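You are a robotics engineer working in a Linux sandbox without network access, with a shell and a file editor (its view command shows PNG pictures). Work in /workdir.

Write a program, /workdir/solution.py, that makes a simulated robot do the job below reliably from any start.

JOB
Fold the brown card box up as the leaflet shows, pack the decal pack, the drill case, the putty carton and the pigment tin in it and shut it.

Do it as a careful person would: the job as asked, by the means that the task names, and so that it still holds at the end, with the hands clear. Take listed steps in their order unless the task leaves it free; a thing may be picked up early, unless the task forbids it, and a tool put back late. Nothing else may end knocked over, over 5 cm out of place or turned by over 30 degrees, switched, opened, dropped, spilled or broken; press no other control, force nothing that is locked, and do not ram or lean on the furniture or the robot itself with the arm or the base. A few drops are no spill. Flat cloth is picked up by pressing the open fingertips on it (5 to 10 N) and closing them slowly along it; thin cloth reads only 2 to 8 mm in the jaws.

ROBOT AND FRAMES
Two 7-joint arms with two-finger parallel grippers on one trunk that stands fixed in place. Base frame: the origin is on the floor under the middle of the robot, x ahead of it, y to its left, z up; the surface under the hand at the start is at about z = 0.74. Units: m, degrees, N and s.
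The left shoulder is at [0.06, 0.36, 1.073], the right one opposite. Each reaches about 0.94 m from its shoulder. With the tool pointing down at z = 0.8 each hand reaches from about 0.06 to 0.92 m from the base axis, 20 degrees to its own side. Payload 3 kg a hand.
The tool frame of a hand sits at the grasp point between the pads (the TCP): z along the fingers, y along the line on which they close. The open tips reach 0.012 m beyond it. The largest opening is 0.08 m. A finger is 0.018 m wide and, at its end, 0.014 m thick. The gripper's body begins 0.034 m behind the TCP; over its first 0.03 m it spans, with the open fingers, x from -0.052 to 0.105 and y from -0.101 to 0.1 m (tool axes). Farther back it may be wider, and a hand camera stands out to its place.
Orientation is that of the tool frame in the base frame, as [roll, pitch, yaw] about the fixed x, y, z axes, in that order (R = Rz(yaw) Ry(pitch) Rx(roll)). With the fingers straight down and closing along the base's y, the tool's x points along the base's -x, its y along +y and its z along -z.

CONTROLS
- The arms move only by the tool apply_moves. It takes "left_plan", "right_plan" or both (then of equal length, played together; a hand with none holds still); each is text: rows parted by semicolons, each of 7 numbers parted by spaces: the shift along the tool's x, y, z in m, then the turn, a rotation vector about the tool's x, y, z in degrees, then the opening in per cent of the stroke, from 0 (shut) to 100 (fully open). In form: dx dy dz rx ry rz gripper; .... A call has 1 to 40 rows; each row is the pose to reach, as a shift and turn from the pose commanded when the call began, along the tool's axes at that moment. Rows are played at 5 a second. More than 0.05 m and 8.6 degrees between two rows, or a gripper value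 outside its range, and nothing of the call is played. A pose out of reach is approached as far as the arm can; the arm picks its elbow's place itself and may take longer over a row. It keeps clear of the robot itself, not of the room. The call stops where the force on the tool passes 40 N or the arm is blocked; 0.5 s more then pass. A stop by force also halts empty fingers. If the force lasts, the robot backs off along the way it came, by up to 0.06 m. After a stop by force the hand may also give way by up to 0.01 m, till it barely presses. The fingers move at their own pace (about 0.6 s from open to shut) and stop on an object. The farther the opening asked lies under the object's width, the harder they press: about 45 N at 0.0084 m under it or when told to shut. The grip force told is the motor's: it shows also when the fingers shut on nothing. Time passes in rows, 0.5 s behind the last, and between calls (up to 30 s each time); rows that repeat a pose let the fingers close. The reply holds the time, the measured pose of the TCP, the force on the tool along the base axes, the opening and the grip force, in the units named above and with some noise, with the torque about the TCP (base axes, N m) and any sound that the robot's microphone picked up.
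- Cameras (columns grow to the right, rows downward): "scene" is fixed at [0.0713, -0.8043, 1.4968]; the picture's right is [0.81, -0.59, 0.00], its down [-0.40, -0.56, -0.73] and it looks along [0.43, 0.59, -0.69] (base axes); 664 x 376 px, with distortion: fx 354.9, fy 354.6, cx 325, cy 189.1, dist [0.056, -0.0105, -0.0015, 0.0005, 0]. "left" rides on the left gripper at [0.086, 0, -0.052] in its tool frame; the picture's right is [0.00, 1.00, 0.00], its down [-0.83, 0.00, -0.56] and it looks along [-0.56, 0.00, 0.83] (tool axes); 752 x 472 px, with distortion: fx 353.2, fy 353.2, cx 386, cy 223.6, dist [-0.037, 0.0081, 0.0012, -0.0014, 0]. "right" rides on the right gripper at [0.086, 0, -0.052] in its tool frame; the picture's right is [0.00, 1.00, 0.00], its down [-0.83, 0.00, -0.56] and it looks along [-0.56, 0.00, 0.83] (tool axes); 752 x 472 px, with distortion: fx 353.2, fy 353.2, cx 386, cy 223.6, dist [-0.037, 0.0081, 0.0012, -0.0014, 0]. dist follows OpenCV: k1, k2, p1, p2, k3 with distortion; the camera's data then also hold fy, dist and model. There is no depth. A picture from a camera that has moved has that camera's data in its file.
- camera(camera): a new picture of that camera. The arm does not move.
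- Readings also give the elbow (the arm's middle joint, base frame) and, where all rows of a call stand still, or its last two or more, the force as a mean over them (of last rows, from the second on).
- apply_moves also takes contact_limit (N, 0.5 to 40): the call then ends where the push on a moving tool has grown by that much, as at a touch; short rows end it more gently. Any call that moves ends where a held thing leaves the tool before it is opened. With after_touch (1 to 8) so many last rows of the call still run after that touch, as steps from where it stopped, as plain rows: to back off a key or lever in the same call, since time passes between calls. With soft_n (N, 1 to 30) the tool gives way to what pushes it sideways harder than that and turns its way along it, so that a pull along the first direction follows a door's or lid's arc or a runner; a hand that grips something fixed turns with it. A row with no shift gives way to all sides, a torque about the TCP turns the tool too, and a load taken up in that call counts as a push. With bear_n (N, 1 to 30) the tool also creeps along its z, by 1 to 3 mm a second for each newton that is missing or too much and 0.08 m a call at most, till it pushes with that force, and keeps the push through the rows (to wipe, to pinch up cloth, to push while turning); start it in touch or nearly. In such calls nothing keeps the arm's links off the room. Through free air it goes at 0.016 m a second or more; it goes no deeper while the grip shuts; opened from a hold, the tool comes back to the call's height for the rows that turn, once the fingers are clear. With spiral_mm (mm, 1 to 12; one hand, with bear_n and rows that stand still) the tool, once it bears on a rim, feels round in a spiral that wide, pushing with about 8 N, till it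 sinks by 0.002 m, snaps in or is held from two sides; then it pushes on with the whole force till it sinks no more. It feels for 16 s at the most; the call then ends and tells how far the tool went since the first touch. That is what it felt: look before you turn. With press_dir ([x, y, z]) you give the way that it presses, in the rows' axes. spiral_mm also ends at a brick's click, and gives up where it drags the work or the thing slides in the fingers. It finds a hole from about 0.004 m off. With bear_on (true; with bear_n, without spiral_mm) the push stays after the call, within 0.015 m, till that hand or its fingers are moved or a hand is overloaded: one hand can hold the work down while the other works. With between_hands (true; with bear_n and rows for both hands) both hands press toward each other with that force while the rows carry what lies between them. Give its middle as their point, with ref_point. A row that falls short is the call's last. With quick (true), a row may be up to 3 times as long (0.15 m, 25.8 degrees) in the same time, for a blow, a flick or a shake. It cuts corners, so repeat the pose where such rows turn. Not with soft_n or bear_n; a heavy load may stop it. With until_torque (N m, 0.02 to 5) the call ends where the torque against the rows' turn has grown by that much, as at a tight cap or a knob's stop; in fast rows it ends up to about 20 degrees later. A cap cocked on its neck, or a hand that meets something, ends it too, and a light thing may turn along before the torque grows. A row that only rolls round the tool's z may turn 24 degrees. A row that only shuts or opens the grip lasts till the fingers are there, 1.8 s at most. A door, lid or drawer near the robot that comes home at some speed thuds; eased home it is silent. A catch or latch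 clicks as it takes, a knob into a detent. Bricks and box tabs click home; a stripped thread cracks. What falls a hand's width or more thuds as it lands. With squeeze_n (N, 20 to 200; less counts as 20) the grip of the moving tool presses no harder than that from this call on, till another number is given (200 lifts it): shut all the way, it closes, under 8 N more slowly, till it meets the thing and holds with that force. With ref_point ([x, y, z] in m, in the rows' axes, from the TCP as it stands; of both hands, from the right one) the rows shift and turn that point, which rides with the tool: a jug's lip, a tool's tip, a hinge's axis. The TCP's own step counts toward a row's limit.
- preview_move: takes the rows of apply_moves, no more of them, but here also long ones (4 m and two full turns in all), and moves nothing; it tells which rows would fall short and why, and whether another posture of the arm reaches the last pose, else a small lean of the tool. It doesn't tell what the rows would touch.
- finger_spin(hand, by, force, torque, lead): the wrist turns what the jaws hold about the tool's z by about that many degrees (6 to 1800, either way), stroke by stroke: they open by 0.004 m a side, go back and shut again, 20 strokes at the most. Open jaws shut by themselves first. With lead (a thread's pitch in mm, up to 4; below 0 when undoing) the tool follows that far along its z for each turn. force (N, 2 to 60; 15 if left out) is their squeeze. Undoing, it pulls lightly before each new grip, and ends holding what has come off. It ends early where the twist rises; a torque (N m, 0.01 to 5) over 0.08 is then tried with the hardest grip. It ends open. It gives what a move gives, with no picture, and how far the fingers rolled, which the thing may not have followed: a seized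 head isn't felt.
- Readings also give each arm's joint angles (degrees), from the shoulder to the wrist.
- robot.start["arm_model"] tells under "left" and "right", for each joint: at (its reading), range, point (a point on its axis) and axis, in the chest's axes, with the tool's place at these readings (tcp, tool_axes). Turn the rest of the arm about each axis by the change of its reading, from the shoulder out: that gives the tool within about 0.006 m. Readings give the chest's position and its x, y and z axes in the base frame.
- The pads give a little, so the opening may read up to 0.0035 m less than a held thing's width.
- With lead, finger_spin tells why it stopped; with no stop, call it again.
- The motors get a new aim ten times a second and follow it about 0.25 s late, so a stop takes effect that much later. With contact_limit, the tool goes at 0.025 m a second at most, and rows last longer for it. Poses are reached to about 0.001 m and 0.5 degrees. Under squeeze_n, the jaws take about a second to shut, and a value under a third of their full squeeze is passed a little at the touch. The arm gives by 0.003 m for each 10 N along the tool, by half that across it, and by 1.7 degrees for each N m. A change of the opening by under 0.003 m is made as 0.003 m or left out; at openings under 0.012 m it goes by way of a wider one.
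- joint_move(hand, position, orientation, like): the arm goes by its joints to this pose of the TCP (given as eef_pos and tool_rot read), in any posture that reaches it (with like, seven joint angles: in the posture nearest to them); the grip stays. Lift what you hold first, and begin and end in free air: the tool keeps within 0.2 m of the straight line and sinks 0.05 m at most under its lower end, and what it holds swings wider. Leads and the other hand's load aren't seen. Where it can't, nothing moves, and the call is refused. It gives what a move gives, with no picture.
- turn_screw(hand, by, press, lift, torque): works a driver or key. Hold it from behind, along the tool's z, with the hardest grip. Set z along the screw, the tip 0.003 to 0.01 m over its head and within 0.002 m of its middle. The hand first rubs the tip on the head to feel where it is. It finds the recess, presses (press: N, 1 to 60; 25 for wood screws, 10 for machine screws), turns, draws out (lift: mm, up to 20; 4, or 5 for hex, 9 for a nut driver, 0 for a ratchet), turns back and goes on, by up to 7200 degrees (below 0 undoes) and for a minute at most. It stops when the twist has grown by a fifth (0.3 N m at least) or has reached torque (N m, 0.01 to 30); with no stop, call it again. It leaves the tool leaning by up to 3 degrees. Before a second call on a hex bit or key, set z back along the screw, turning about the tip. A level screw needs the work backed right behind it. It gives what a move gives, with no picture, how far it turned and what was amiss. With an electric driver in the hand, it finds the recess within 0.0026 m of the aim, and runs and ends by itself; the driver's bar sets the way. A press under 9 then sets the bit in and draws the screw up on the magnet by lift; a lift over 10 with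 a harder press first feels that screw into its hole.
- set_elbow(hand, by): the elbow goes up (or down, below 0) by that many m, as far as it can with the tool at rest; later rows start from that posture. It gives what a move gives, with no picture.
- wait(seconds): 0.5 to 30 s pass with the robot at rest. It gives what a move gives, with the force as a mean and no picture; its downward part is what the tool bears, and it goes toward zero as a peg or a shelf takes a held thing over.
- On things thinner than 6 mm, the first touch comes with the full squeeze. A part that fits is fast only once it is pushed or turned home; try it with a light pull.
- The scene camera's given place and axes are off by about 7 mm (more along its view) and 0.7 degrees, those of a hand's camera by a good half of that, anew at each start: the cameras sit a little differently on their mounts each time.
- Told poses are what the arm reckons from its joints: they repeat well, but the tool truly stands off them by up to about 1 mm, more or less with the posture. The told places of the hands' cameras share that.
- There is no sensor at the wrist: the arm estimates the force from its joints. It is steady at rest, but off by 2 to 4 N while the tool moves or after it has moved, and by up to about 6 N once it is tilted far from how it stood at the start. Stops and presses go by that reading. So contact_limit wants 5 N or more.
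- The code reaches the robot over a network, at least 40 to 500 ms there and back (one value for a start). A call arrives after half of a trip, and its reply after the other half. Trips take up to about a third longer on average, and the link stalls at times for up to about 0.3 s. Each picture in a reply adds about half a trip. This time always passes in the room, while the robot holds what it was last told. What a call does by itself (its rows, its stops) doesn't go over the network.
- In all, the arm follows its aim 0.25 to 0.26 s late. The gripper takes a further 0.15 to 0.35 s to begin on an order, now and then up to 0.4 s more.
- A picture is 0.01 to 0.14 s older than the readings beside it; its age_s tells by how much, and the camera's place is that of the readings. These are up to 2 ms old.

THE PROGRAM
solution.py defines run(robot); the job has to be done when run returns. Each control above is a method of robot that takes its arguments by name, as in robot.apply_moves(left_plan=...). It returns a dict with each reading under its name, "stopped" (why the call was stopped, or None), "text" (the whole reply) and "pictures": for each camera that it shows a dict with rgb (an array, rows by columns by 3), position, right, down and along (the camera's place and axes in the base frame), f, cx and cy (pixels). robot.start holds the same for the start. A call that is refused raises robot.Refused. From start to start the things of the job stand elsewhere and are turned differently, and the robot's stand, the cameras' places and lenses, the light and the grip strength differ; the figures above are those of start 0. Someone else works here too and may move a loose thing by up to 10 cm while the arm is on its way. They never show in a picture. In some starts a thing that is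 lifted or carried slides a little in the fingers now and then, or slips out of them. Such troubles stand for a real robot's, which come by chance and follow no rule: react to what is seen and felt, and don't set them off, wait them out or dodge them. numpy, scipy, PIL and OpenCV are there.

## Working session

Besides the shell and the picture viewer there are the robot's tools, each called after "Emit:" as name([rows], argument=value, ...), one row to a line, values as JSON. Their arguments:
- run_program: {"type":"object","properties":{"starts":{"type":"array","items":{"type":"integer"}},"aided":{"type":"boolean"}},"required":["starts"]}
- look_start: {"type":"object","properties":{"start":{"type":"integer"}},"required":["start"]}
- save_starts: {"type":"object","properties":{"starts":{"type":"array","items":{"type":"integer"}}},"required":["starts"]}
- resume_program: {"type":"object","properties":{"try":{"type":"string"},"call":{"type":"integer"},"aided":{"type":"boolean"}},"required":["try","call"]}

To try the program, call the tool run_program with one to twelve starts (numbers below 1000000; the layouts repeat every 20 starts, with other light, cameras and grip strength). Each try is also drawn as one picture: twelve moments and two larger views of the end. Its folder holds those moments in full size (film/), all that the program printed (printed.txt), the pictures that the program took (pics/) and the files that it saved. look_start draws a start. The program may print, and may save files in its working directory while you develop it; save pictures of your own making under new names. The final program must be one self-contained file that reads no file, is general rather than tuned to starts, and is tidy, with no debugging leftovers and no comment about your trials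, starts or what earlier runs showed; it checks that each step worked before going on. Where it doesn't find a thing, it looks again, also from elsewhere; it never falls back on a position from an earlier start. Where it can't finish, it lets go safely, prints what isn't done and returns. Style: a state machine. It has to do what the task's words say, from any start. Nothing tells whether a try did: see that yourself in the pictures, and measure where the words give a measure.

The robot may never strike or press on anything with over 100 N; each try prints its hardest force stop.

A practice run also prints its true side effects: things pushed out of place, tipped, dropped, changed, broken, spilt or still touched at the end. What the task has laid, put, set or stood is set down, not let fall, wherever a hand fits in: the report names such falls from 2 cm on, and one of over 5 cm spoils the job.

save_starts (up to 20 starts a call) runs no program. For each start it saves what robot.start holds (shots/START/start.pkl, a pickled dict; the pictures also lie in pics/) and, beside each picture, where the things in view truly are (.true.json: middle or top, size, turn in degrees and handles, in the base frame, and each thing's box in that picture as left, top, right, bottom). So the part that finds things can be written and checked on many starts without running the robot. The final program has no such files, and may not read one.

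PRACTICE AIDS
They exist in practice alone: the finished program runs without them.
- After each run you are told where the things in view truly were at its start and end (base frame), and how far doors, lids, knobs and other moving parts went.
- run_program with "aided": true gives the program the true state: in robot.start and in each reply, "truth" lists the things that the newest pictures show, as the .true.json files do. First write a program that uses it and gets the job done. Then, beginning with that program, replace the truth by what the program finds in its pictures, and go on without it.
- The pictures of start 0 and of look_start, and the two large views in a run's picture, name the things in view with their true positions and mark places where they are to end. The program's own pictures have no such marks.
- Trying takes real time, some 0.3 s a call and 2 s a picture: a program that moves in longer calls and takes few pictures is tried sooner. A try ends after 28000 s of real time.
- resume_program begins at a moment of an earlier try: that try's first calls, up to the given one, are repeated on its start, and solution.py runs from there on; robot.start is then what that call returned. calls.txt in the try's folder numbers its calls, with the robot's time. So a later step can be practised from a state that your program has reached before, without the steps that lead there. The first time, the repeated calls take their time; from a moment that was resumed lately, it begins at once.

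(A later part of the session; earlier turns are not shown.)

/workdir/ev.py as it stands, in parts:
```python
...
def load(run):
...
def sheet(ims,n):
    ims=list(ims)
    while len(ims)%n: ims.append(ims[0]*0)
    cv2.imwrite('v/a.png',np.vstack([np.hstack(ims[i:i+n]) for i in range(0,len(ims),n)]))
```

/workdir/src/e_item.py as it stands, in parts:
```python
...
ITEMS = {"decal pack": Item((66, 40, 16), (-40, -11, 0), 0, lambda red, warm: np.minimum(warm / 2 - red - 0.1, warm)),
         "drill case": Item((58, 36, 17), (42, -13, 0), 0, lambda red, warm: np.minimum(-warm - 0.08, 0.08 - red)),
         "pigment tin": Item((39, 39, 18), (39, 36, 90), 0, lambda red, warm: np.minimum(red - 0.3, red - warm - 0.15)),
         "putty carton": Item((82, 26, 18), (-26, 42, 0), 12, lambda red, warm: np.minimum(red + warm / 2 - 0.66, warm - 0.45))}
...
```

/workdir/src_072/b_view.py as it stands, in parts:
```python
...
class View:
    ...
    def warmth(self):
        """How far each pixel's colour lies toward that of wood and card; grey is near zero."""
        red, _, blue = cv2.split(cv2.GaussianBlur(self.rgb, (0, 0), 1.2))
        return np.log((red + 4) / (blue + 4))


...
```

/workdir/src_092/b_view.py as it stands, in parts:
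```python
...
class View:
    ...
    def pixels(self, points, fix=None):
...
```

```bash
cd /workdir && cat src/c_fold.py
```

```text
OUTWARD = {"left": -1, "right": 1}      # each hand's side of the box, along the box's y
CARRY = 90                              # the height of the fingertips while they carry a thing


def end_of(hand, yaw):
    """The end of the box that lies on this hand's side: -1 for the front, 1 for the lid."""
    return OUTWARD[hand] * (1 if cos(yaw) < 0 else -1)


class Folder:
    """The hand movements that fold the card. All places are in the frame of the box."""

    def __init__(self, arms):
        self.arms = arms
        self.move = arms.move
        self.box = None
        self.gripped = None     # where the left hand reckons the box to be while it grips the front wall

    # Holding and sliding the flat card

    def watch(self, hand, out, x=0, height=190, lean=-8):
        """The way from which a hand's camera looks at the box from that hand's end."""
        end = end_of(hand, self.box.yaw)
        return self.box.way((x, end * out, height), (0, end), (0, lean * end), gap=80, rest=1)

    def hold(self, hand, x, out, lean, force):
        """Sets both open fingertips on the card and bears on it."""
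        def at(height, push=0, **how):
            way = self.box.way((x, end * out, height), (0, end), (0, end * lean), (0, end * 9), gap=80, **how)
            way.point += push * self.arms.giving(hand, way.point)
            return way

        end, push = end_of(hand, self.box.yaw), force - 3
        self.move(**{hand: [at(70), at(22), at(6, step=8)]})
        idle = self.arms.force(hand)[2]
        self.move(**{hand: [at(2, step=1.4), at(3, push, step=3.2)]})
        for _ in range(3):
            missing = force - (self.arms.force(hand)[2] - idle)
            if abs(missing) < 4:
                return
            push += np.clip(missing, -10, 8)
            self.move(**{hand: [at(3, push, step=1.5)]})
        raise Trouble("the %s hand does not bear on the card" % hand)

    def let_go(self, hand):
        """The ways that take a hand off the card and up."""
        rise = TABLE + 90 - self.arms.aim[hand][0][2]
        return [self.arms.shifted(hand, (0, 0, 18), step=9), self.arms.shifted(hand, (0, 0, rise))] if rise > 18 else []

    def slide(self, hand, side, path):
        """Grips a side wall that stands and takes the card through these frames by it; a big turn takes two grips."""
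        def at(frame, height, gap, **how):
            return frame.way((side * 92, 0, height), (0, camera), gap=gap, **how)

        easy = np.array([-1, -OUTWARD[hand], 0])
        for part in np.array_split(path, 1 + (abs(path[-1].yaw - self.box.yaw) > 90)):
            camera = np.sign(part[len(part) // 2].axes[:, 1] @ easy)
            over = at(self.box, 110, 50)
            via = [Way(over.point, Frame(0, 0, 0).way((0, 0, 0), easy).axes)] * int(len(part) < len(path))
            self.move(**{hand: via + [over, at(self.box, 28, 50, step=25), at(self.box, 28, 0, rest=2)]}, squeeze_n=40)
            self.note('handle')
            if not 1.0 < self.arms.gap(hand) < 6:
                raise Trouble("the side wall is not in the fingers")
            self.move(**{hand: [at(frame, 30, 0) for frame in (self.box, *part)] + [at(part[-1], 28, 0, rest=1)]}, carrying=True)
            self.box = part[-1]
            self.note('slid')
            self.move(**{hand: [at(self.box, 28, 30, rest=1), at(self.box, 110, 30)]}, squeeze_n=200)

    # Getting a flat panel up by its edge

    def pad(self, crease, out, camera):
        """A function that gives the way with the outer pad's lower edge at (s, z) from a crease."""
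        crease, out = np.array(crease, float), np.array(out, float)

        def at(s, z, lean=2.2, gap=80, **how):
            return self.box.way((*(crease + s * out), z), camera, lean * out, gap / 2 * out, gap=gap, **how)
        return at

    def pad_off(self, hand, at, s, z):
        """How far the outer pad's lower edge is outward of and above (s, z)."""
        (point, axes), way = self.arms.pose(hand), at(s, z)
        out = unit(at(s + 1, z).point - way.point)
        edge = np.array([0, np.sign(out @ axes[:, 1]), 0])
        off = point + axes @ (edge * self.arms.gap(hand) / 2 + (0, 0, 12)) - way.point - way.axes @ (edge * 40 + (0, 0, 12))
        return off @ out, off[2]

    def feel_table(self, hand, at, s):
        """Touches the table with the outer pad. Gives the height to ask for that has the pad just clear of it."""
        self.move(**{hand: [at(s, 90), at(s, 16), at(s, 4, 3, step=6)]})
        lag = self.pad_off(hand, at, s, 4)[1]
        self.move(**{hand: [at(s, -2.8 - lag, 3, step=1.8)]})
        table = max(self.pad_off(hand, at, s, 0)[1], -0.8)
        self.note('lag %.1f table %.1f' % (lag, table))
        if table > 2.6:
            raise Trouble("the pad came down on something")
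        self.move(**{hand: [at(s, table + 0.6 - lag)]})
        return table + 0.6 - lag

    def side_crease(self, hand, side):
        """Gives a flat side wall a first bend: the back of a finger bears against its edge and lifts it."""
        def at(s, z, y=55, **how):
            return self.box.way((side * (91.5 + s), end * y, z), (0, end), (-2.5 * side, 0), (-14 * side, 0), gap=0, **how)

        end = end_of(hand, self.box.yaw)
        self.move(**{hand: [at(47, 150, 130, rest=1), at(47, 70, 130), at(47, 25), at(47, 7, step=6)]}, squeeze_n=200)
        lag = self.arms.tip(hand)[2] - TABLE - 7.6
        self.move(**{hand: [at(47, -lag, step=1.8)]})
        top = self.arms.tip(hand)[2] - TABLE - 0.6
        self.note('lag %.1f top %.1f' % (lag, top))
        if top > 14 or self.arms.gap(hand) > 3:
            raise Trouble("the fingers came down on something")
        low = min(top, 4.2) - 2.7 - lag
        self.move(**{hand: [at(47, low + 6), at(60, low + 6, step=7), at(60, low, step=3), at(47.5, low, step=2.6)]})
        self.note('pushed')
        slack = np.clip(side * self.box.from_base(self.arms.tip(hand))[0] - 157, 0, 3)
        self.move(**{hand: [at(53 * cos(a) - 5.5 - a / 9 + slack, low + 53 * sin(a)) for a in (2, 5, 9, 14, 20, 27, 34, 41)]})
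        self.note('up')
        self.move(**{hand: [at(48, 36), at(64, 40), at(64, 70, 130), at(40, 130, 130)]})
        self.note('rest')

    @staticmethod
    def swing(at, angle):
        """The way of a pad that has pushed a side wall up to this angle."""
        lean = np.interp(angle, (10, 23, 60, 125), (2.2, 5, 5, 14))
        if angle <= 90:
            return at(53 * cos(angle) + 1.5 * sin(angle) - np.interp(angle, (25, 60), (5, 3)), min(53 * sin(angle) - 7, 40.5), lean)
        return at(39 * cos(angle) - 1.5 * sin(angle), 1.5 + 39 * sin(angle) + 2.5 * cos(angle), lean)

    # The leaflet's steps 2 to 5: the tray

    def side_wall(self, hand, side, angle):
        """Folds a side wall that stands at this angle far over, so that it springs back to upright."""
        end = end_of(hand, self.box.yaw)
        at = self.pad((side * 91.5, end * 25), (side, 0), (0, end))
        low = np.clip(53 * sin(min(angle, 90)) - 9, 3, 17)
        self.move(**{hand: [at(63, 90), at(63, 25), at(61, low, step=12), at(50, low, step=6)]
                     + [self.swing(at, a) for a in (16, 23, 32, 41, 50, 60, 70, 80, 90, 102, 114, 125) if 53 * sin(a) > low + 7]})
        idle = self.arms.force(hand)
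        for s, z in ((-29, 29), (-33, 24), (-36, 19.5), (-38, 15)):
            self.move(**{hand: [at(s, z, 14, step=3)]})
            self.note('over')
            if np.linalg.norm(self.arms.force(hand) - idle) > 20:
                break
        self.arms.wait(4)
        self.note('held')
        self.move(**{hand: [at(-30, 30, 14), at(-12, 42, 12), at(16, 42, 6), at(16, 80)]})

    def ear(self, hand, side):
        """Sweeps an ear round with the inner finger and pinches it toward its side wall."""
        end = OUTWARD[hand]

        def at(x, y, z, gap, **how):
            return self.box.way((side * x, end * y, z), (0, end), gap=gap, **how)

        def on_ear(angle, z, off=1.5, **how):
            out = np.array([side * cos(np.clip(angle + 8, 33, 90)), end * sin(np.clip(angle + 8, 33, 90))])
            corner = (side * (91.5 - 46 * sin(angle) + off * cos(angle)), end * (68.3 + 46 * cos(angle) + off * sin(angle)), z)
            return self.box.way(corner, out, out * np.interp(angle, (50, 90), (5, 0)),
                                14 * side * end * np.array([-out[1], out[0]]) - 9 * out, gap=0, **how)

        ways = [on_ear(0, 80, 30), on_ear(0, 15, 28), on_ear(0, 15, step=9)]
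        ways += [on_ear(angle, np.interp(angle, (50, 90), (15, 20))) for angle in np.linspace(8.2, 90, 11)]
        ways += [at(78, 82, 20, 0), at(84, 82, 20, 48, rest=3), at(84, 70, 20, 48, step=6), at(78, 68, 20, 40, rest=1),
                 at(78, 50, 20, 40, step=9), at(78, 42, 20, 40, step=8), at(82, 40, 20, 15), at(87, 40, 20, 15)]
        self.move(**{hand: ways})
        self.arms.wait(3)
        self.note('pinched')
        self.move(**{hand: [at(85, 40, 20, 34), at(79, 40, 20, 34, rest=1), at(79, 40, 80, 34, step=20)]})

    def front(self, s, z, gap, lean=0, off=0, box=None, **how):
        """The left hand's way with a spot of its fingertips s outside the front crease; lean and off count outward."""
        return (box or self.box).way((0, -71.5 - s, z), (1, 0), (0, -lean), (0, -off), gap=gap, **how)

    def raise_edge(self):
        """Gives the flat inner wall a first bend: the outer pad bears against its edge and lifts it."""
        at = self.pad((0, -71.5), (0, -1), (1, 0))
        clear = self.feel_table("left", at, 119) - 0.8
        self.move(left=[at(102.5, clear, step=2.8, rest=2)]
                  + [at(s, clear + z) for s, z in ((102, 2.5), (101.2, 8), (99.5, 16), (96.5, 25), (92, 35), (86, 43))])
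        self.note('lifted')
        bearing = self.arms.force("left")
        self.move(left=[at(116, 42, step=15)])
        self.note('off')
        if (self.arms.force("left") - bearing) @ self.box.axes[:, 1] < 3.5:
            raise Trouble("the edge has slipped off the pad")

    def front_wall(self, angle, slope):
        """Pushes the inner wall up, grips it, swings the front wall up by it and rolls it over once.

        angle, slope: how steeply the front wall and the inner wall stand to begin with.
        The pad's arcs widen as they go: that draws the bend into the crease next to the front wall.
        """
        def on_wall(front, slope, reach, lean, gap, off=0, out=0, up=0, **how):
            return self.front(53.3 * cos(front) + reach * cos(slope) + out, 1.5 + 53.3 * sin(front) + reach * sin(slope) + up,
                              gap, lean, off, **how)

        def pushing(slope, reach, back=0, up=0, **how):
            lean = np.interp(slope, (30, 70), (2.2, 10))
            return on_wall(angle, slope, reach, lean, 80, 40, back - 3.5 - 11 * sin(lean), up - 11 * cos(lean), **how)

        if slope < 17:
            self.raise_edge()
            angle, slope = 0, 14
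        else:
            slope = min(slope, 70)
            self.move(left=[pushing(slope, 56, 14, 80)])
        self.move(left=[pushing(slope, 56, 14, step=15), pushing(slope, 56, step=6)]
                  + [pushing(*pose) for pose in np.linspace((slope, 56), (82, 61), 11)[1:]])
        self.note('pushed')
        self.move(left=[on_wall(angle, 80, 27, 10, gap, gap / 2, 3, step=12) for gap in range(80, 10, -10)]
                  + [on_wall(angle, 80, 27, 10, 12, 6, 3, rest=1), on_wall(angle, 80, 27, 10, 0, rest=3)])
        self.note('gripped')
        if not 1.0 < self.arms.gap("left") < 6:
            raise Trouble("the inner wall is not in the fingers")
        self.move(left=[on_wall(front, slope, 28, 90 - slope, 0) for front, slope in np.linspace((angle, 80), (92, 112), 9)[1:]])
        self.arms.wait(1.5)
        self.note('swung')
        self.move(left=[on_wall(90, 112, 28, lean, 50, off) for lean, off in ((-22, 0), (-15, 3), (-7, 13), (0, 24))]
                  + [on_wall(90, slope, reach, 0, 50, 25) for slope, reach in np.linspace((124, 29), (194, 42), 8)])
        self.arms.wait(2.5)
        self.note('rolled')
        self.move(left=[self.front(s, z, 50, 0, 25, step=15) for s, z in ((-32, 72), (-13, 98), (40, 115))])

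    def inner_wall(self, slope):
        """Rolls the inner wall down inside, pinches it to the front wall and presses its tabs home."""
        def pads(outer, inner, z, **how):
            return way((outer + inner) / 2, z, outer - inner, **how)

        def pressing(push):
            down = way(-3, 17, 0, step=1.2)
            down.point += push * self.arms.giving("left", down.point)
            return down

        way = self.front
        if slope < 128:
            self.move(left=[way(72, 115, 46), way(72, 84, 46)]
                      + [way(s, z, 46, step=14) for s, z in ((38, 85), (13, 79), (-4, 68))]
                      + [way(-11, 56, 46, step=8), way(-16, 44, 52, step=7)])
        elif slope < 235:
            self.move(left=[way(62, 90, 56, 32, 28), way(58, 33, 56, 32, 28, step=25), way(30, 36, 56, 32, 28, step=14),
                            way(4, 42, 56, 32, 28, step=9), way(4, 41, 48, 15, 24), way(6, 38, 49, 0, 24.5)])
        else:
            self.move(left=[pads(12, -36, 90), pads(12, -36, 42, step=16)])
        self.note('over')
        ways = [pads(*each, step=6, rest=1) for each in ((6, -42, 37), (5, -35, 29), (4.5, -28, 23), (4.5, -22, 19), (4.5, -16, 17))]
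        for _ in range(4):
            # As the hand leans outward, the inner pad lifts the wall, whose tabs drag on the floor.
            self.move(left=ways + [way(-2, 18, 14, 3), way(-0.5, 20, 0, 8, rest=3), way(-3, 17, 0, rest=2)], squeeze_n=200)
            self.note('shut')
            if self.arms.gap("left") < 11.5:
                break
            ways = [pads(4, -self.arms.gap("left") - 1, 14, rest=3)]
        else:
            raise Trouble("the inner wall does not close")
        self.move(left=[way(-3, 17, 0, rest=4)], squeeze_n=20)
        for push in range(16, 62, 4):
            if self.arms.clicks >= 2 or np.linalg.norm(self.arms.force("left")) > 32:
                break
            self.move(left=[pressing(push)])
            self.note('more')
        gap = 30 if self.arms.clicks else 80
        self.move(left=[way(-3, 14, 0, step=3), way(-3, 15, gap, rest=3), way(-3, 100, gap, step=25)], squeeze_n=200)

    # Steps 6 and 7: the lid

    def tray(self, pitch=0, **how):
        """The left hand's way that holds the front wall, the tray tipped forward on its front edge."""
        return self.front(1.5 - 5.1 * cos(pitch) + 36 * sin(pitch), 5.1 * sin(pitch) + 36 * cos(pitch), 0, pitch,
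                          box=self.gripped, **how)

    def shift_tray(self, place, watching):
        """Slides the tray to a new place, while the right hand goes along to where it watches from."""
        self.box = self.gripped = place
        self.move(left=[self.tray(step=14)], right=[watching("right")])

    def grip_tray(self):
        self.gripped = self.box
        self.move(left=[self.front(-3.6, 90, 36), self.front(-3.6, 36, 36, step=20), self.tray(rest=1)], squeeze_n=60)
        self.note('tray')
        if not 6 < self.arms.gap("left") < 13:
            raise Trouble("the front wall is not in the fingers")

    def lid_panel(self, crease, out, camera, flat):
        """Folds a wing or the flap: the outer finger gets under it, then the inner one holds the lid down.

        flat: it is pressed flat and so stays upright; else it keeps the spring that holds the lid shut.
        """
        crease, out = np.array(crease, float), np.array(out, float)

        def at(gap, lean, z=-3 if flat else 4.5, **how):
            return self.box.way((*(crease - 60 * out), z), camera, -lean * out, -(gap / 2 + 14) * out, gap=gap, **how)

        def hook(s, z, lean=20, **how):
            return self.box.way((*(crease + s * out), z), camera, lean * out, 40 * out, gap=80, **how)

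        def top(s, z, lean, **how):
            return self.box.way((*(crease + s * out), z), camera, -lean * out, 13 * out, gap=26, **how)

        self.move(left=[self.tray(8, step=2)], right=[hook(50, 55), hook(50, 25), hook(50, 7, step=7), hook(29, 7, step=8)])
        self.move(left=[self.tray(0, step=1.2)], right=[hook(31, 5.5, 14), hook(33, 4, 7), hook(34, 3, 1), at(80, 1, step=3)])
        over = [at(gap, np.interp(gap, (26, 34, 42, 50, 60, 72), (22, 23, 20, 14, 7, 2))) for gap in np.linspace(76.4, 26, 15)]
        if flat:
            self.move(right=over + [top(-22, 15, 14), top(-24, 12, 7), top(-28, 1, 2, step=3)])
            self.arms.wait(3)
            self.note('held')
            self.move(right=[top(-26, 20, 2, step=7), top(-20, 70, 0, step=14)])
        else:
            self.move(right=over[:9] + [at(44, 18.5, rest=2)])
            self.note('held')
            self.move(right=[at(54, 11), at(66, 5), at(78, 2, rest=1), at(78, 0, 70, step=16)])

    def wing(self, side):
        self.lid_panel((side * 87, 215), (side, 0), (0, 1), flat=True)

    def flap(self):
        self.lid_panel((0, 257), (0, 1), (1, 0), flat=False)

    def behind(self, y, z, lean=45, **how):
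        """The right hand's way that leans out behind the lid, the lower edge of its fingertips at (y, z)."""
        return self.box.way((0, y, z), (0, 1), (0, lean), (0, -9), gap=30, **how)

    @staticmethod
    def lid_spot(wall, lid, reach, off):
        """The spot reach along the lid and off its middle plane, for the angles of the back wall and the lid."""
        whole = wall + lid
        return (0, 71.5 + 53.5 * cos(wall) + reach * cos(whole) + off * sin(whole),
                1.5 + 53.5 * sin(wall) + reach * sin(whole) - off * cos(whole))

    def back_wall(self):
        """Tips the tray, gets under the lid and pushes the back wall upright."""
        def on_lid(wall, lid, reach):
            spot = self.lid_spot(wall, lid, reach, 1.5 + 9 * abs(sin(wall + lid + 45)))
            return self.box.way(spot, (0, 1), (0, 45), gap=30, step=20)

        self.move(right=[self.behind(300, 120, 20), self.behind(300, 70)])
        self.move(left=[self.tray(20, step=2.5)])
        self.move(right=[self.behind(208, 70, step=25)])
        self.move(left=[self.tray(0, step=2.5)])
        self.move(right=[on_lid(*pose) for pose in ((31, 19, 100), (42, 28, 100), (52, 36, 100), (60, 30, 65),
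                                                    (70, 24, 35), (80, 20, 15), (91, 18, 8))])
        self.arms.wait(3)
        self.note('held')
        self.move(right=[self.behind(y, z, step=20) for y, z in ((110, 62), (150, 65), (230, 90))] + [self.behind(310, 120)])

    def free_tray(self):
        """Lets go of the front wall and presses on its top, so that the tabs sit deep again."""
        press = self.front(-3.6, 57, 0, -6, step=3, rest=3)
        press.point += 31 * self.arms.giving("left", press.point)
        self.move(left=[self.arms.shifted("left", (0, 0, 0), gap=36, rest=2), self.front(-3.6, 68, 36)], squeeze_n=200)
        self.move(left=[self.front(-3.6, 68, 0, -6, rest=4), self.front(-3.6, 60, 0, -6), press])
        self.note('seated')
        self.move(left=[self.front(-3.6, 62, 0, -6, step=5), self.front(-3.6, 110, 0)])

    # Step 8: shutting

    def astride(self, wall, lid, reach, lean=45, **how):
        """The right hand's way with its front finger on the lid's outer face and its rear finger behind the back wall."""
        spot = self.lid_spot(wall, lid, reach, 1.5 + 7 * abs(sin(wall + lid + lean)))
        return self.box.way(spot, (1, 0), (0, lean), (0, -47), gap=80, **how)

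    def ahead(self, y, z, off=0, **how):
        """The left hand's way that leans out over the front wall, its fingertips at (y, z)."""
        return self.box.way((0, y, z), (0, -1), (0, -38), (0, off), gap=50, **how)

    def on_flap(self, lid, flap, **how):
        _, y, z = self.lid_spot(90, lid, 132, 0)
        whole = 90 + lid + flap
        return self.ahead(y + 23 * cos(whole) + 1.5 * sin(whole), z + 23 * sin(whole) - 1.5 * cos(whole), 9, **how)

    def shut(self):
        """The right hand brings the lid over and backs the box; the left one steadies it, then tucks the flap in."""
        ahead, astride = self.ahead, self.astride
        self.move(left=[ahead(-80, 110), ahead(-72, 72), ahead(-72, 59, step=5), ahead(-71, 49, step=2)],
                  right=[astride(34, 0, 210), astride(34, 0, 122), astride(38, 0, 122)])
        self.note('steady')
        self.move(right=[astride(*pose, step=20) for pose in ((45, 2, 118), (60, 6, 108), (75, 10, 96), (84, 20, 85),
                                                              (86, 35, 76), (87, 45, 72))])
        self.note('132')
        self.move(left=[ahead(-73, 59, step=4), ahead(-115, 62, step=16), ahead(-130, 150, step=30)])
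        self.move(right=[astride(90, 60, 70, step=10)])
        self.note('150')
        self.move(left=[ahead(-76, 145), self.on_flap(60, 55, step=8)] + [self.on_flap(60, a) for a in (66, 77, 88, 98, 106, 112)])
        self.note('bent')
        self.move(left=[self.on_flap(lid, flap) for lid, flap in ((63, 112), (66, 112), (69, 112), (71, 110), (73, 110))],
                  right=[astride(90, *pose) for pose in ((63, 70.5, 43), (66, 71, 41), (69, 72, 38), (71, 72.5, 36), (73, 73, 35))])
        self.note('lowered')
        self.move(left=[ahead(-73, 68, step=3), ahead(-97, 72, step=10), ahead(-120, 110)])
        self.move(right=[astride(90, *pose, step=4) for pose in ((80, 78, 27), (92.5, 82, 16))])
        self.arms.wait(2)
        self.note('shut')
        self.move(right=[self.arms.shifted("right", (0, 3, 10), step=3), self.arms.shifted("right", (0, 10, 90), step=25)])

    def press_lid(self):
        """Pushes the lid's front edge, and with it the flap, all the way down."""
        def at(z, **how):
            return self.box.way((0, -42, z), (0, -1), gap=50, **how)

        self.move(left=[at(110), at(72, step=15), at(50, step=3, rest=2)])
        self.note('pressed')
        self.move(left=[at(60, step=5), at(120)])

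    # Packing. A grip is a frame with the TCP over its origin and the hand's camera toward its x.

    def lower(self, grip, height, **options):
        """Lowers the left hand till its fingertips are at this height or it touches down. Gives the height reached."""
        try:
            self.move(left=[grip.way((0, 0, height), (1, 0), step=4.5)], **options)
        except Trouble:
            reached = self.arms.tip("left")[2] - TABLE
            if reached > height + 10 or "left the tool" in self.arms.heard:
                raise
            return max(reached + 1, height)
        return height

    def take(self, grip, height, width, slack):
        """Grips a thing with the fingertips at this height and lifts it."""
        def at(z, **how):
            return grip.way((0, 0, z), (1, 0), **how)

        self.move(left=[at(110, gap=width + slack), at(height + 34), at(height + 14, step=10)])
        height = self.lower(grip, height, contact_limit=12)
        self.move(left=[at(height, gap=0)], squeeze_n=30)
        self.note('taken')
        if not min(width, 18) - 4 < self.arms.gap("left") < width + 3:
            raise Trouble("nothing of the right width is in the fingers")
        self.move(left=[at(height + 14, step=7), at(CARRY, step=25)], carrying=True)

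    def set_down(self, grip, height):
        """Lowers the held thing and lets go of it."""
        def at(z, **how):
            return grip.way((0, 0, z), (1, 0), **how)

        self.move(left=[at(CARRY, step=35), at(64, step=15)], carrying=True)
        self.lower(grip, height, carrying=True, contact_limit=15)
        self.note('set')
        self.move(left=[self.arms.shifted("left", (0, 0, 0), gap=min(80, self.arms.gap("left") + 8.5), rest=1),
                        at(64, step=20), at(130)], squeeze_n=200)

    def note(self, tag):
        self.arms.robot.show(tag, self.arms, self.box)
```

```bash
cd /workdir && cat src/d_plan.py src/dev.py e27.py mk.sh lg.sh ev.py t37.py
```

```text
BASE = Frame(0, 0, 0)
MIDDLE = np.array([0, 58, 0])
LID = [(x * side, y) for side in (-1, 1) for x, y in ((92, -72), (92, 0), (92, 72), (132, 185), (132, 236), (70, 302))] + [
    (0, y) for y in range(-72, 303, 62)]
STRIP = LID + [(x * side, y) for side in (-1, 1) for x, y in ((45, -185), (86, -182), (50, -130), (105, -128))]
BLANK = STRIP + [(x * side, y) for side in (-1, 1) for x, y in ((135, -127), (144, -108), (144, -55), (144, 0), (144, 55), (144, 108))]
EAR_ROOM = [(165, 25), (205, 100), (205, 160)]
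STEPS = [("side crease", 1), ("side wall", 1), ("side crease", -1), ("side wall", -1),
         ("back ear", -1), ("back ear", 1), ("front ear", 1), ("front ear", -1),
         ("front wall", 0), ("inner wall", 0), ("wing", 1), ("wing", -1), ("flap", 0), ("back wall", 0)]


def needs(step, side):
    """The spots of the box's frame that have to be free for a step, and those over which each wrist comes."""
    tray = LID + [(x, -170) for x in (-90, 0, 90)]
    if step == "side crease":
        return BLANK + [(side * 245, 30), (side * 245, 75), (side * 165, 160)], {"right": [(side * 155, 52)], "left": [(0, -140)]}
    if step == "side wall":
        return BLANK + [(side * 192, 10), (side * 192, 45), (0, -240)], {"right": [(side * 122, 25)], "left": [(0, -207)]}
    if step == "back ear":
        return STRIP + [(side * x, y) for x, y in EAR_ROOM] + [(0, -240)], {"right": [(side * 145, 115)], "left": [(0, -207)]}
    if step == "front ear":
        return STRIP + [(side * x, -y) for x, y in EAR_ROOM], {"right": [(0, 260)], "left": [(side * 145, -115)]}
    if step in ("front wall", "inner wall"):
        return STRIP + [(0, -210)], {"right": [(0, 260)], "left": [(0, 32)]}
    if step == "wing":
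        return tray + [(side * 200, 195), (side * 200, 235)], {"right": [(side * 190, 215), (0, 215)], "left": [(0, -60)]}
    return tray + [(0, 380)], {"right": [(0, 215), (0, 400)], "left": [(-50, 0), (0, -220)]}


def spread(x, y, yaw, spots):
    """Where spots of the box come to lie for many places of it at once."""
    x, y, yaw = (np.asarray(value, float)[..., None] for value in (x, y, yaw))
    along, across = np.array(spots, float).T
    return np.stack([x + cos(yaw) * along - sin(yaw) * across, y + sin(yaw) * along + cos(yaw) * across], -1)


def strain(hand, spots):
    """By how much spots are too near to a shoulder or too far from it."""
    reach = np.linalg.norm(spots - SHOULDERS[hand], axis=-1)
    return np.maximum(np.maximum(310 - reach, reach - 765), 0)


def work_place(table, box, steps):
    """A place for the box that suits the first of these steps and, less so, the next; None where it lies well enough."""
    def cost(step, *place):
        room, wrists = needs(*step)
        borne = [(60, -72), (60, 72), (50, -150), (50, 170)] + [(step[1] * 140, 55)] * (step[0] == "side crease")
        tight = np.maximum(18 - table.clearance(spread(*place, room)).min(-1), 0)
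        over = np.maximum(12 - table.inside(spread(*place, borne)).min(-1), 0)
        reach = sum(strain(hand, spread(*place, wrists[hand])).max(-1) for hand in HANDS)
        return (tight ** 2 + over ** 2) / 10 + (reach / 6) ** 2 + (wrap(place[2] - 183) / 13) ** 4

    x, y, yaw = places = np.meshgrid(np.arange(340, 700, 5), np.arange(-380, 40, 10), np.arange(162, 205, 3))
    first = cost(steps[0], *places)
    if cost(steps[0], box.x, box.y, box.yaw) < first.min() + 4:
        return None
    costs = 3 * first + sum(np.minimum(cost(step, *places), 6) for step in steps[1:5] if step in STEPS)
    costs += (np.hypot(x - box.x, y - box.y) / 120) ** 2 + (np.hypot(x - 530, y + 130) / 120) ** 2 + ((yaw - 182) / 12) ** 2
    return Frame(*(values.flat[costs.argmin()] for values in places))


def first_wall(table, box):
    """The side wall that is easiest to fold where the blank lies, and the hand for it."""
    def cost(hand, side):
        place, end = (box.x, box.y, box.yaw), end_of(hand, box.yaw)
        room = table.clearance(spread(*place, [(side * 245, 30 * end), (side * 245, 75 * end)]))
        wrists = {hand: [(side * 155, 52 * end), (side * 135, 110 * end), (side * 65, 25 * end)],
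                  OTHER[hand]: [(side * -30, -140 * end), (0, -207 * end)]}
        reach = sum(strain(each, spread(*place, wrists[each])).max() for each in HANDS)
        return 3 * max(18 - room.min(), 0) + reach / 2 + 15 * (hand == "left") + 2 * (side * cos(box.yaw) > 0)

    return min(product(HANDS, (1, -1)), key=lambda choice: cost(*choice))


def slide_plan(table, box, place, sides):
    """How to take the card to a new place by a side wall: the hand, the wall and the frames to pass.

    The frames lie on a bow that keeps the card off the things around.
    """
    first, last, best = box.to_base(MIDDLE)[:2], place.to_base(MIDDLE)[:2], (np.inf,)
    swing = wrap(place.yaw - box.yaw)
    outline = [(x, y) for x, y in BLANK if not (y < 130 and abs(x) > 110 and np.sign(x) in sides)]
    for swing in [swing] + [swing - 360 * np.sign(swing)] * int(abs(swing) > 150):
        for bow in product(range(-120, 121, 20), repeat=2):
            length = np.linalg.norm(last - first) + 3 * np.linalg.norm(bow) + 3.3 * abs(swing)
            steps = np.linspace(0, 1, int(length / 22) + 3)
            yaws = box.yaw + swing * steps
            middles = first + np.outer(steps, last - first) + np.outer(4 * steps * (1 - steps), bow)
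            poses = *(middles - spread(0, 0, yaws, [MIDDLE[:2]])[:, 0]).T, yaws
            tight = np.maximum(15 - table.clearance(spread(*poses, outline)).min(1), 0)
            over = np.maximum(60 - table.inside(middles), 0)
            for hand, side in product(HANDS, sides):
                reach = strain(hand, spread(*poses, [(side * 92, 0)])[:, 0])
                body = 2 * np.maximum(-table.clearance(spread(*poses, [(side * 165, 0)])[:, 0]), 0) * (side * cos(yaws) > 0)
                cost = np.sum(tight ** 2 + over ** 2 + body ** 2 + (reach / 2) ** 2) + length + 100 * (hand == "left") - side
                if cost < best[0]:
                    best = cost, hand, side, [Frame(*pose) for pose in zip(*poses)][1:]
    return best[1:]


import pickle
np.set_printoptions(precision=1, suppress=True, linewidth=200)
SHORT = {'right side': 'S+', 'left side': 'S-', 'right back ear': 'eb+', 'left back ear': 'eb-', 'right front ear': 'ef+',
         'left front ear': 'ef-', 'front wall': 'F', 'wall top': 'T', 'inner wall': 'I', 'back wall': 'B', 'lid': 'L',
         'right lid wing': 'w+', 'left lid wing': 'w-', 'lid flap': 'fl'}


class Spy:
    """Wraps the robot: logs replies, keeps the truth and the pictures."""

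    def __init__(s, robot):
        s.robot, s.start, s.Refused, s.T, s.seen, s.pics, s.n = robot, robot.start, robot.Refused, {}, [], [], 0
        s.state, s.log, s.tag = {}, [], ''
        s.note(robot.start)
        for h in HANDS:
            if h in robot.start.get('pictures', {}): s.keep(robot.start, h)

    def note(s, r):
        s.seen = []
        for t in r.get('truth') or []:
            n = t['name'].replace('brown card box ', ''); s.T[n] = t; s.seen.append(n)
        if 'left_eef_pos' in r: s.state = {k: v for k, v in r.items() if k not in ('pictures', 'text', 'truth')}

    def keep(s, r, cam):
        p = dict(r['pictures'][cam]); p.update(cam=cam, state=s.state, truth=r.get('truth'), tag='%d %s' % (s.n, s.tag), **{k: s.__dict__.get(k) for k in ('done', 'box', 'tried', 'fixes')}); p['all'] = dict(s.T)
        s.pics.append(p)

    def say(s, *a): s.log.append(' '.join(map(str, a)))

    def __getattr__(s, name):
        def call(**a):
            r = getattr(s.robot, name)(**a); s.n += 1; s.note(r)
            if name == 'camera': s.keep(r, a['camera'])
            else:
                extra = [l[:130] for l in r['text'].split('\n') if l and not l.startswith(('time_s', 'left_', 'right_', 'chest', 'left joints', 'right joints'))
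                         and 'changed by as much' not in l and 'stops so far' not in l]
                if extra: s.say('   >>', s.n, extra)
            return r
        return call

    def save(s):
        pickle.dump(s.pics, open('views.pkl', 'wb')); open('log.txt', 'w').write('\n'.join(s.log) + '\n')

    def frame(s):
        t = s.T['brown card box']; f = Frame(1000 * t['centre'][0], 1000 * t['centre'][1], t['yaw'])
        P = np.array([f.from_base(1000 * np.array(s.T[n]['centre'])) for n in ('brown card box', 'lid', 'lid flap', 'back wall', 'front wall', 'wall top', 'inner wall') if n in s.seen] or [(0, 0, 0)])
        if np.ptp(P[:, 1]) < 90: return f
        k, c = np.polyfit(P[:, 1], P[:, 0], 1)
        return Frame(*f.to_base((c, 0, 0))[:2], f.yaw - np.clip(np.degrees(k), -.5, .5))

    def show(s, tag, arms, box, hands=HANDS):
        o = '#%d %.0fs %s' % (s.n, arms.reading['time_s'], tag)
        last = s.__dict__.setdefault('last', {})
        for h in hands:
            now = np.r_[arms.tip(h), arms.gap(h), arms.force(h) / 2]
            if h not in last or np.abs(now - last[h]).max() > 1.6:
                last[h] = now
                o += ' %s%s g%.0f F%s' % (h[0], box.from_base(arms.tip(h)).round(0).astype(int), arms.gap(h), (box.axes.T @ arms.force(h)).round(0).astype(int))
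        for n in SHORT:
            if n in s.seen and abs(s.T[n]['now'] - last.get(n, 0)) > 1.9:
                last[n] = s.T[n]['now']; o += ' %s=%.0f' % (SHORT[n], last[n])
        if 'brown card box' in s.seen:
            b = s.T['brown card box']; t = s.frame(); now = np.r_[box.from_base(t.origin)[:2], wrap(t.yaw - box.yaw)]
            if np.abs(now - last.get('box', 99)).max() > 1.1 or b['tilt'] > 2:
                last['box'] = now; o += ' | box %s %s' % (now, b['tilt'] or '')
        if 'box leaflet' in s.T:
            now = 1000 * np.array(s.T['box leaflet']['centre'][:2])
            if np.abs(now - last.setdefault('leaf', now)).max() > 2: o += ' !!LEAFLET %s' % (now - last['leaf']); last['leaf'] = now
        s.say(o.replace('   ', ' ').replace('  ', ' ').replace('[ ', '['))


LR = {1: 'right ', -1: 'left ', 0: ''}
STOP = ''


def hinge_name(k):
    return {'side wall': LR[k[1]] + 'side', 'wing': LR[k[1]] + 'lid wing', 'flap': 'lid flap'}.get(k[0], LR[k[1]] + k[0])


class Dev(Job):
    """The job with a log; the truth is only logged."""

    def __init__(s, robot):
        s.spy = Spy(robot); Job.__init__(s, s.spy)
        for name in ('survey', 'find_box', 'place', 'hold', 'grip', 'fold', 'pick', 'put', 'shut', 'back_off', 'leave'):
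            def wrapped(name=name):
                s.spy.tag = '%s %s' % (name, s.todo[:1]); s.spy.done = list(s.done)
                if s.todo and s.todo[0][0] == STOP: return 'end'
                if name in ('fold', 'pick', 'shut', 'back_off', 'leave'): s.spy.say('==', s.spy.tag, s.box and np.int32([s.box.x, s.box.y, s.box.yaw]))
                try: return getattr(Job, name)(s)
                except Trouble as e: s.spy.say('!!', e); s.box and s.hands.note('trouble'); raise
            setattr(s, name, wrapped)

    def look(s, *hands):
        s.spy.box, s.spy.tried, s.spy.fixes = s.box and (s.box.x, s.box.y, s.box.yaw), s.tried, dict(s.eyes.fixes)
        before = [list(s.arms.reading[h + '_joint angles']) for h in hands]; views = Job.look(s, *hands)
        for h, q in zip(hands, before):
            if abs(q[2] - s.arms.reading[h + '_joint angles'][2]) > 3: s.spy.say('untwist', h, np.int32(q), np.int32(s.arms.reading[h + '_joint angles']))
        return views

    def locate(s, views, widely=False):
        ok = Job.locate(s, views, widely); s.hands.note(s.spy.tag.split()[0] + ' seen' * ok + ' !!LOST' * (not ok))
        bad = ['%s %.0f/%.0f' % (SHORT[hinge_name(k)], s.eyes.angles[k], s.spy.T[hinge_name(k)]['now']) for k in (outcome(s.todo[0]) if s.tried else ())
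               if hinge_name(k) in s.spy.seen and abs(s.eyes.angles[k] - s.spy.T[hinge_name(k)]['now']) > 4]
        if bad: s.spy.say('  misread', *bad)
        return ok

    def made(s, step):
        ok = Job.made(s, step)
        if not ok: s.spy.say('!! not made', step, s.arms.clicks, {SHORT[hinge_name(k)]: round(s.eyes.angles[k]) for k in outcome(step)})
        return ok

    def sight(s):
        seen = Job.sight(s); o = ''
        for n in seen:
            if n in s.spy.T:
                t, e = s.spy.T[n], s.eyes.things[n]
                o += ' %s%s%.0f z%d/%.0f' % (n[:3], e.frame.from_base(1000 * np.array(t['centre']))[:2].round(), 0 if e.solid.round else wrap(t['yaw'] - e.frame.yaw, 180), e.solid.support, 1000 * t['foot_top_z'][0] - 740)
        s.spy.say('  sight', o.replace('.', '') or seen); return seen


def run(robot):
    d = Dev(robot)
    try: d.run()
    finally: d.spy.save()
#!/bin/sh
cat src/[a-f]_*.py src/dev.py $1 > solution.py
#!/bin/sh
# lg.sh RUN START [tail]
grep -v ^fit runs/$1_start$2/log.txt | sed 's/ (the readings are from.*//; s/the force on the tool passed its limit at//' | cut -c1-200 | tail -${3:-200}
import pickle,glob,sys,time
for f in sorted(glob.glob('src/[a-e]_*.py')): exec(open(f).read())
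np.set_printoptions(precision=1,suppress=True,linewidth=200)
LR={1:'right ',-1:'left ',0:''}
def hname(k): return {'side wall':LR[k[1]]+'side','wing':LR[k[1]]+'lid wing','flap':'lid flap'}.get(k[0],LR[k[1]]+k[0])
def tframe(T,seen):
    t=T['brown card box']; f=Frame(1000*t['centre'][0],1000*t['centre'][1],t['yaw'])
    P=np.array([f.from_base(1000*np.array(T[n]['centre'])) for n in('brown card box','lid','lid flap','back wall','front wall','wall top','inner wall') if n in seen] or [(0,0,0)])
    if np.ptp(P[:,1])<90: return f
    k,c=np.polyfit(P[:,1],P[:,0],1); return Frame(*f.to_base((c,0,0))[:2],f.yaw-np.clip(np.degrees(k),-.5,.5))
def load(run):
    v=pickle.load(open('runs/'+run+'/views.pkl','rb')); fixes=dict([p for p in v if p.get('fixes')][-1]['fixes']); out=[]
    for i,p in enumerate(v):
        st=p['state']; h=p['cam']
        G={k:((1000*np.array(st[k+'_eef_pos']),Rotation.from_euler('xyz',st[k+'_tool_rot'],degrees=True).as_matrix()),1000*st[k+'_finger_gap']) for k in HANDS}
        w=View(p,h,G,fixes,'put' in p['tag'] and not p['tried']); w.i=i; w.tag=p['tag']; w.p=p
        T=dict(p['all']); seen=[t['name'].replace('brown card box ','') for t in p['truth'] or []]
        if i+1<len(v) and v[i+1]['state'] is st: T.update(v[i+1]['all'])
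        w.T,w.seen=T,seen; w.true=tframe(T,seen) if 'brown card box' in T else None
        w.angles={k:T.get(hname(k),{}).get('now',0) for k in PANELS}; out.append(w)
    return out
def diff(a,b): return np.r_[b.from_base(a.origin)[:2],wrap(a.yaw-b.yaw)]
def draw(w,box,angles,sc=1.,keys=None):
    im=cv2.resize(np.uint8(np.clip(w.rgb*150/np.percentile(w.rgb,60),0,255))[...,::-1],None,fx=sc,fy=sc,interpolation=cv2.INTER_CUBIC)
    m,a,flat=(keys or Card(angles)).lines(box.from_base(w.eye))
    for p,q,f in zip(w.pixels(box.to_base(m-4*a)),w.pixels(box.to_base(m+4*a)),flat):
        if np.isfinite(p+q).all(): cv2.line(im,np.int32(((p+.5)*sc-.5)*16),np.int32(((q+.5)*sc-.5)*16),(255,255,0) if f else (0,255,0),1,cv2.LINE_AA,4)
    cv2.putText(im,'%d %s'%(w.i,w.tag),(4,16),0,.5,(0,255,255),1); return im
def sheet(ims,n):
    ims=list(ims)
    while len(ims)%n: ims.append(ims[0]*0)
    cv2.imwrite('v/a.png',np.vstack([np.hstack(ims[i:i+n]) for i in range(0,len(ims),n)]))
from ev import *
vs=load(sys.argv[1]); idx=list(map(int,sys.argv[2:]))
sheet([cv2.resize(np.uint8(vs[i].rgb[...,::-1]),None,fx=.9,fy=.9) for i in idx],2)
print([(vs[i].i,vs[i].tag) for i in idx])
```

```bash
cd /workdir && cat > t39.py <<'E'
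from ev import *
vs=load('092_start90'); print(len(vs)); 
for w in vs[42:]: print(w.i,w.tag,w.seen[-6:])
w=vs[46]; t=w.T['pigment tin']; print(t)
px=w.pixels(1000*np.array(t['centre'])[None,None])[0,0]; print(px)
x,y=np.int32(px)
im=np.uint8(w.rgb[...,::-1]).copy()
col=ITEMS['pigment tin'].colour(w.redness,w.warmth)
m=np.uint8(np.clip(col/0.25+.5,0,1)*255)
m=np.dstack([m,m,m]); m[w.open==0,0]=255
sheet([im,m],2)
print(np.round(w.redness[y-30:y+31:10,x-30:x+31:10]*100)); print(np.round(w.warmth[y-30:y+31:10,x-30:x+31:10]*100))
E
python3 t39.py
```

```text
47
42 194 put [('drill case', 0)] ['left front ear', 'right front ear', 'lid', 'left side', 'right side', 'left back ear']
43 196 pick [('pigment tin', 0)] ['right lid wing', 'back wall', 'folded blue t-shirt', 'right back ear', 'left back ear', 'wall top']
44 203 find_box [('pigment tin', 0)] ['left front ear', 'right front ear', 'left side', 'lid', 'right side', 'left back ear']
45 204 find_box [('pigment tin', 0)] ['left front ear', 'right front ear', 'left side', 'lid', 'right side', 'left back ear']
46 206 pick [('pigment tin', 0)] ['right lid wing', 'back wall', 'right back ear', 'left back ear', 'folded blue t-shirt', 'wall top']
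{'name': 'pigment tin', 'centre': [0.514, -0.003, 0.759], 'size': [0.039, 0.039, 0.018], 'yaw': -62.0, 'tilt': 86, 'foot_top_z': [0.731, 0.787]}
[218.4 330.1]
[[ 22.  23.  22.  28.  24.  22.  23.]
 [ 23.  23.  55.  88.  78.  35.  22.]
 [ 23.  23. 111. 112.  84.  36.  23.]
 [ 22.  25. 111. 113.  59.  24.  21.]
 [ 22.  37.  37.  26.  52.  24.  18.]
 [ 23.  41. 118. 118.  42.  21.  16.]
 [ 23.  22.  24.  24.  23.  16.  15.]]
[[40. 41. 39. 41. 41. 40. 41.]
 [41. 40. 48. 58. 54. 48. 40.]
 [41. 40. 28. 31. 43. 47. 40.]
 [39. 38. 17. 18. 45. 42. 34.]
 [40. 34.  6.  5. 47. 44. 28.]
 [42. 37. 21. 21. 49. 36. 25.]
 [41. 38. 43. 44. 41. 26. 22.]]
```

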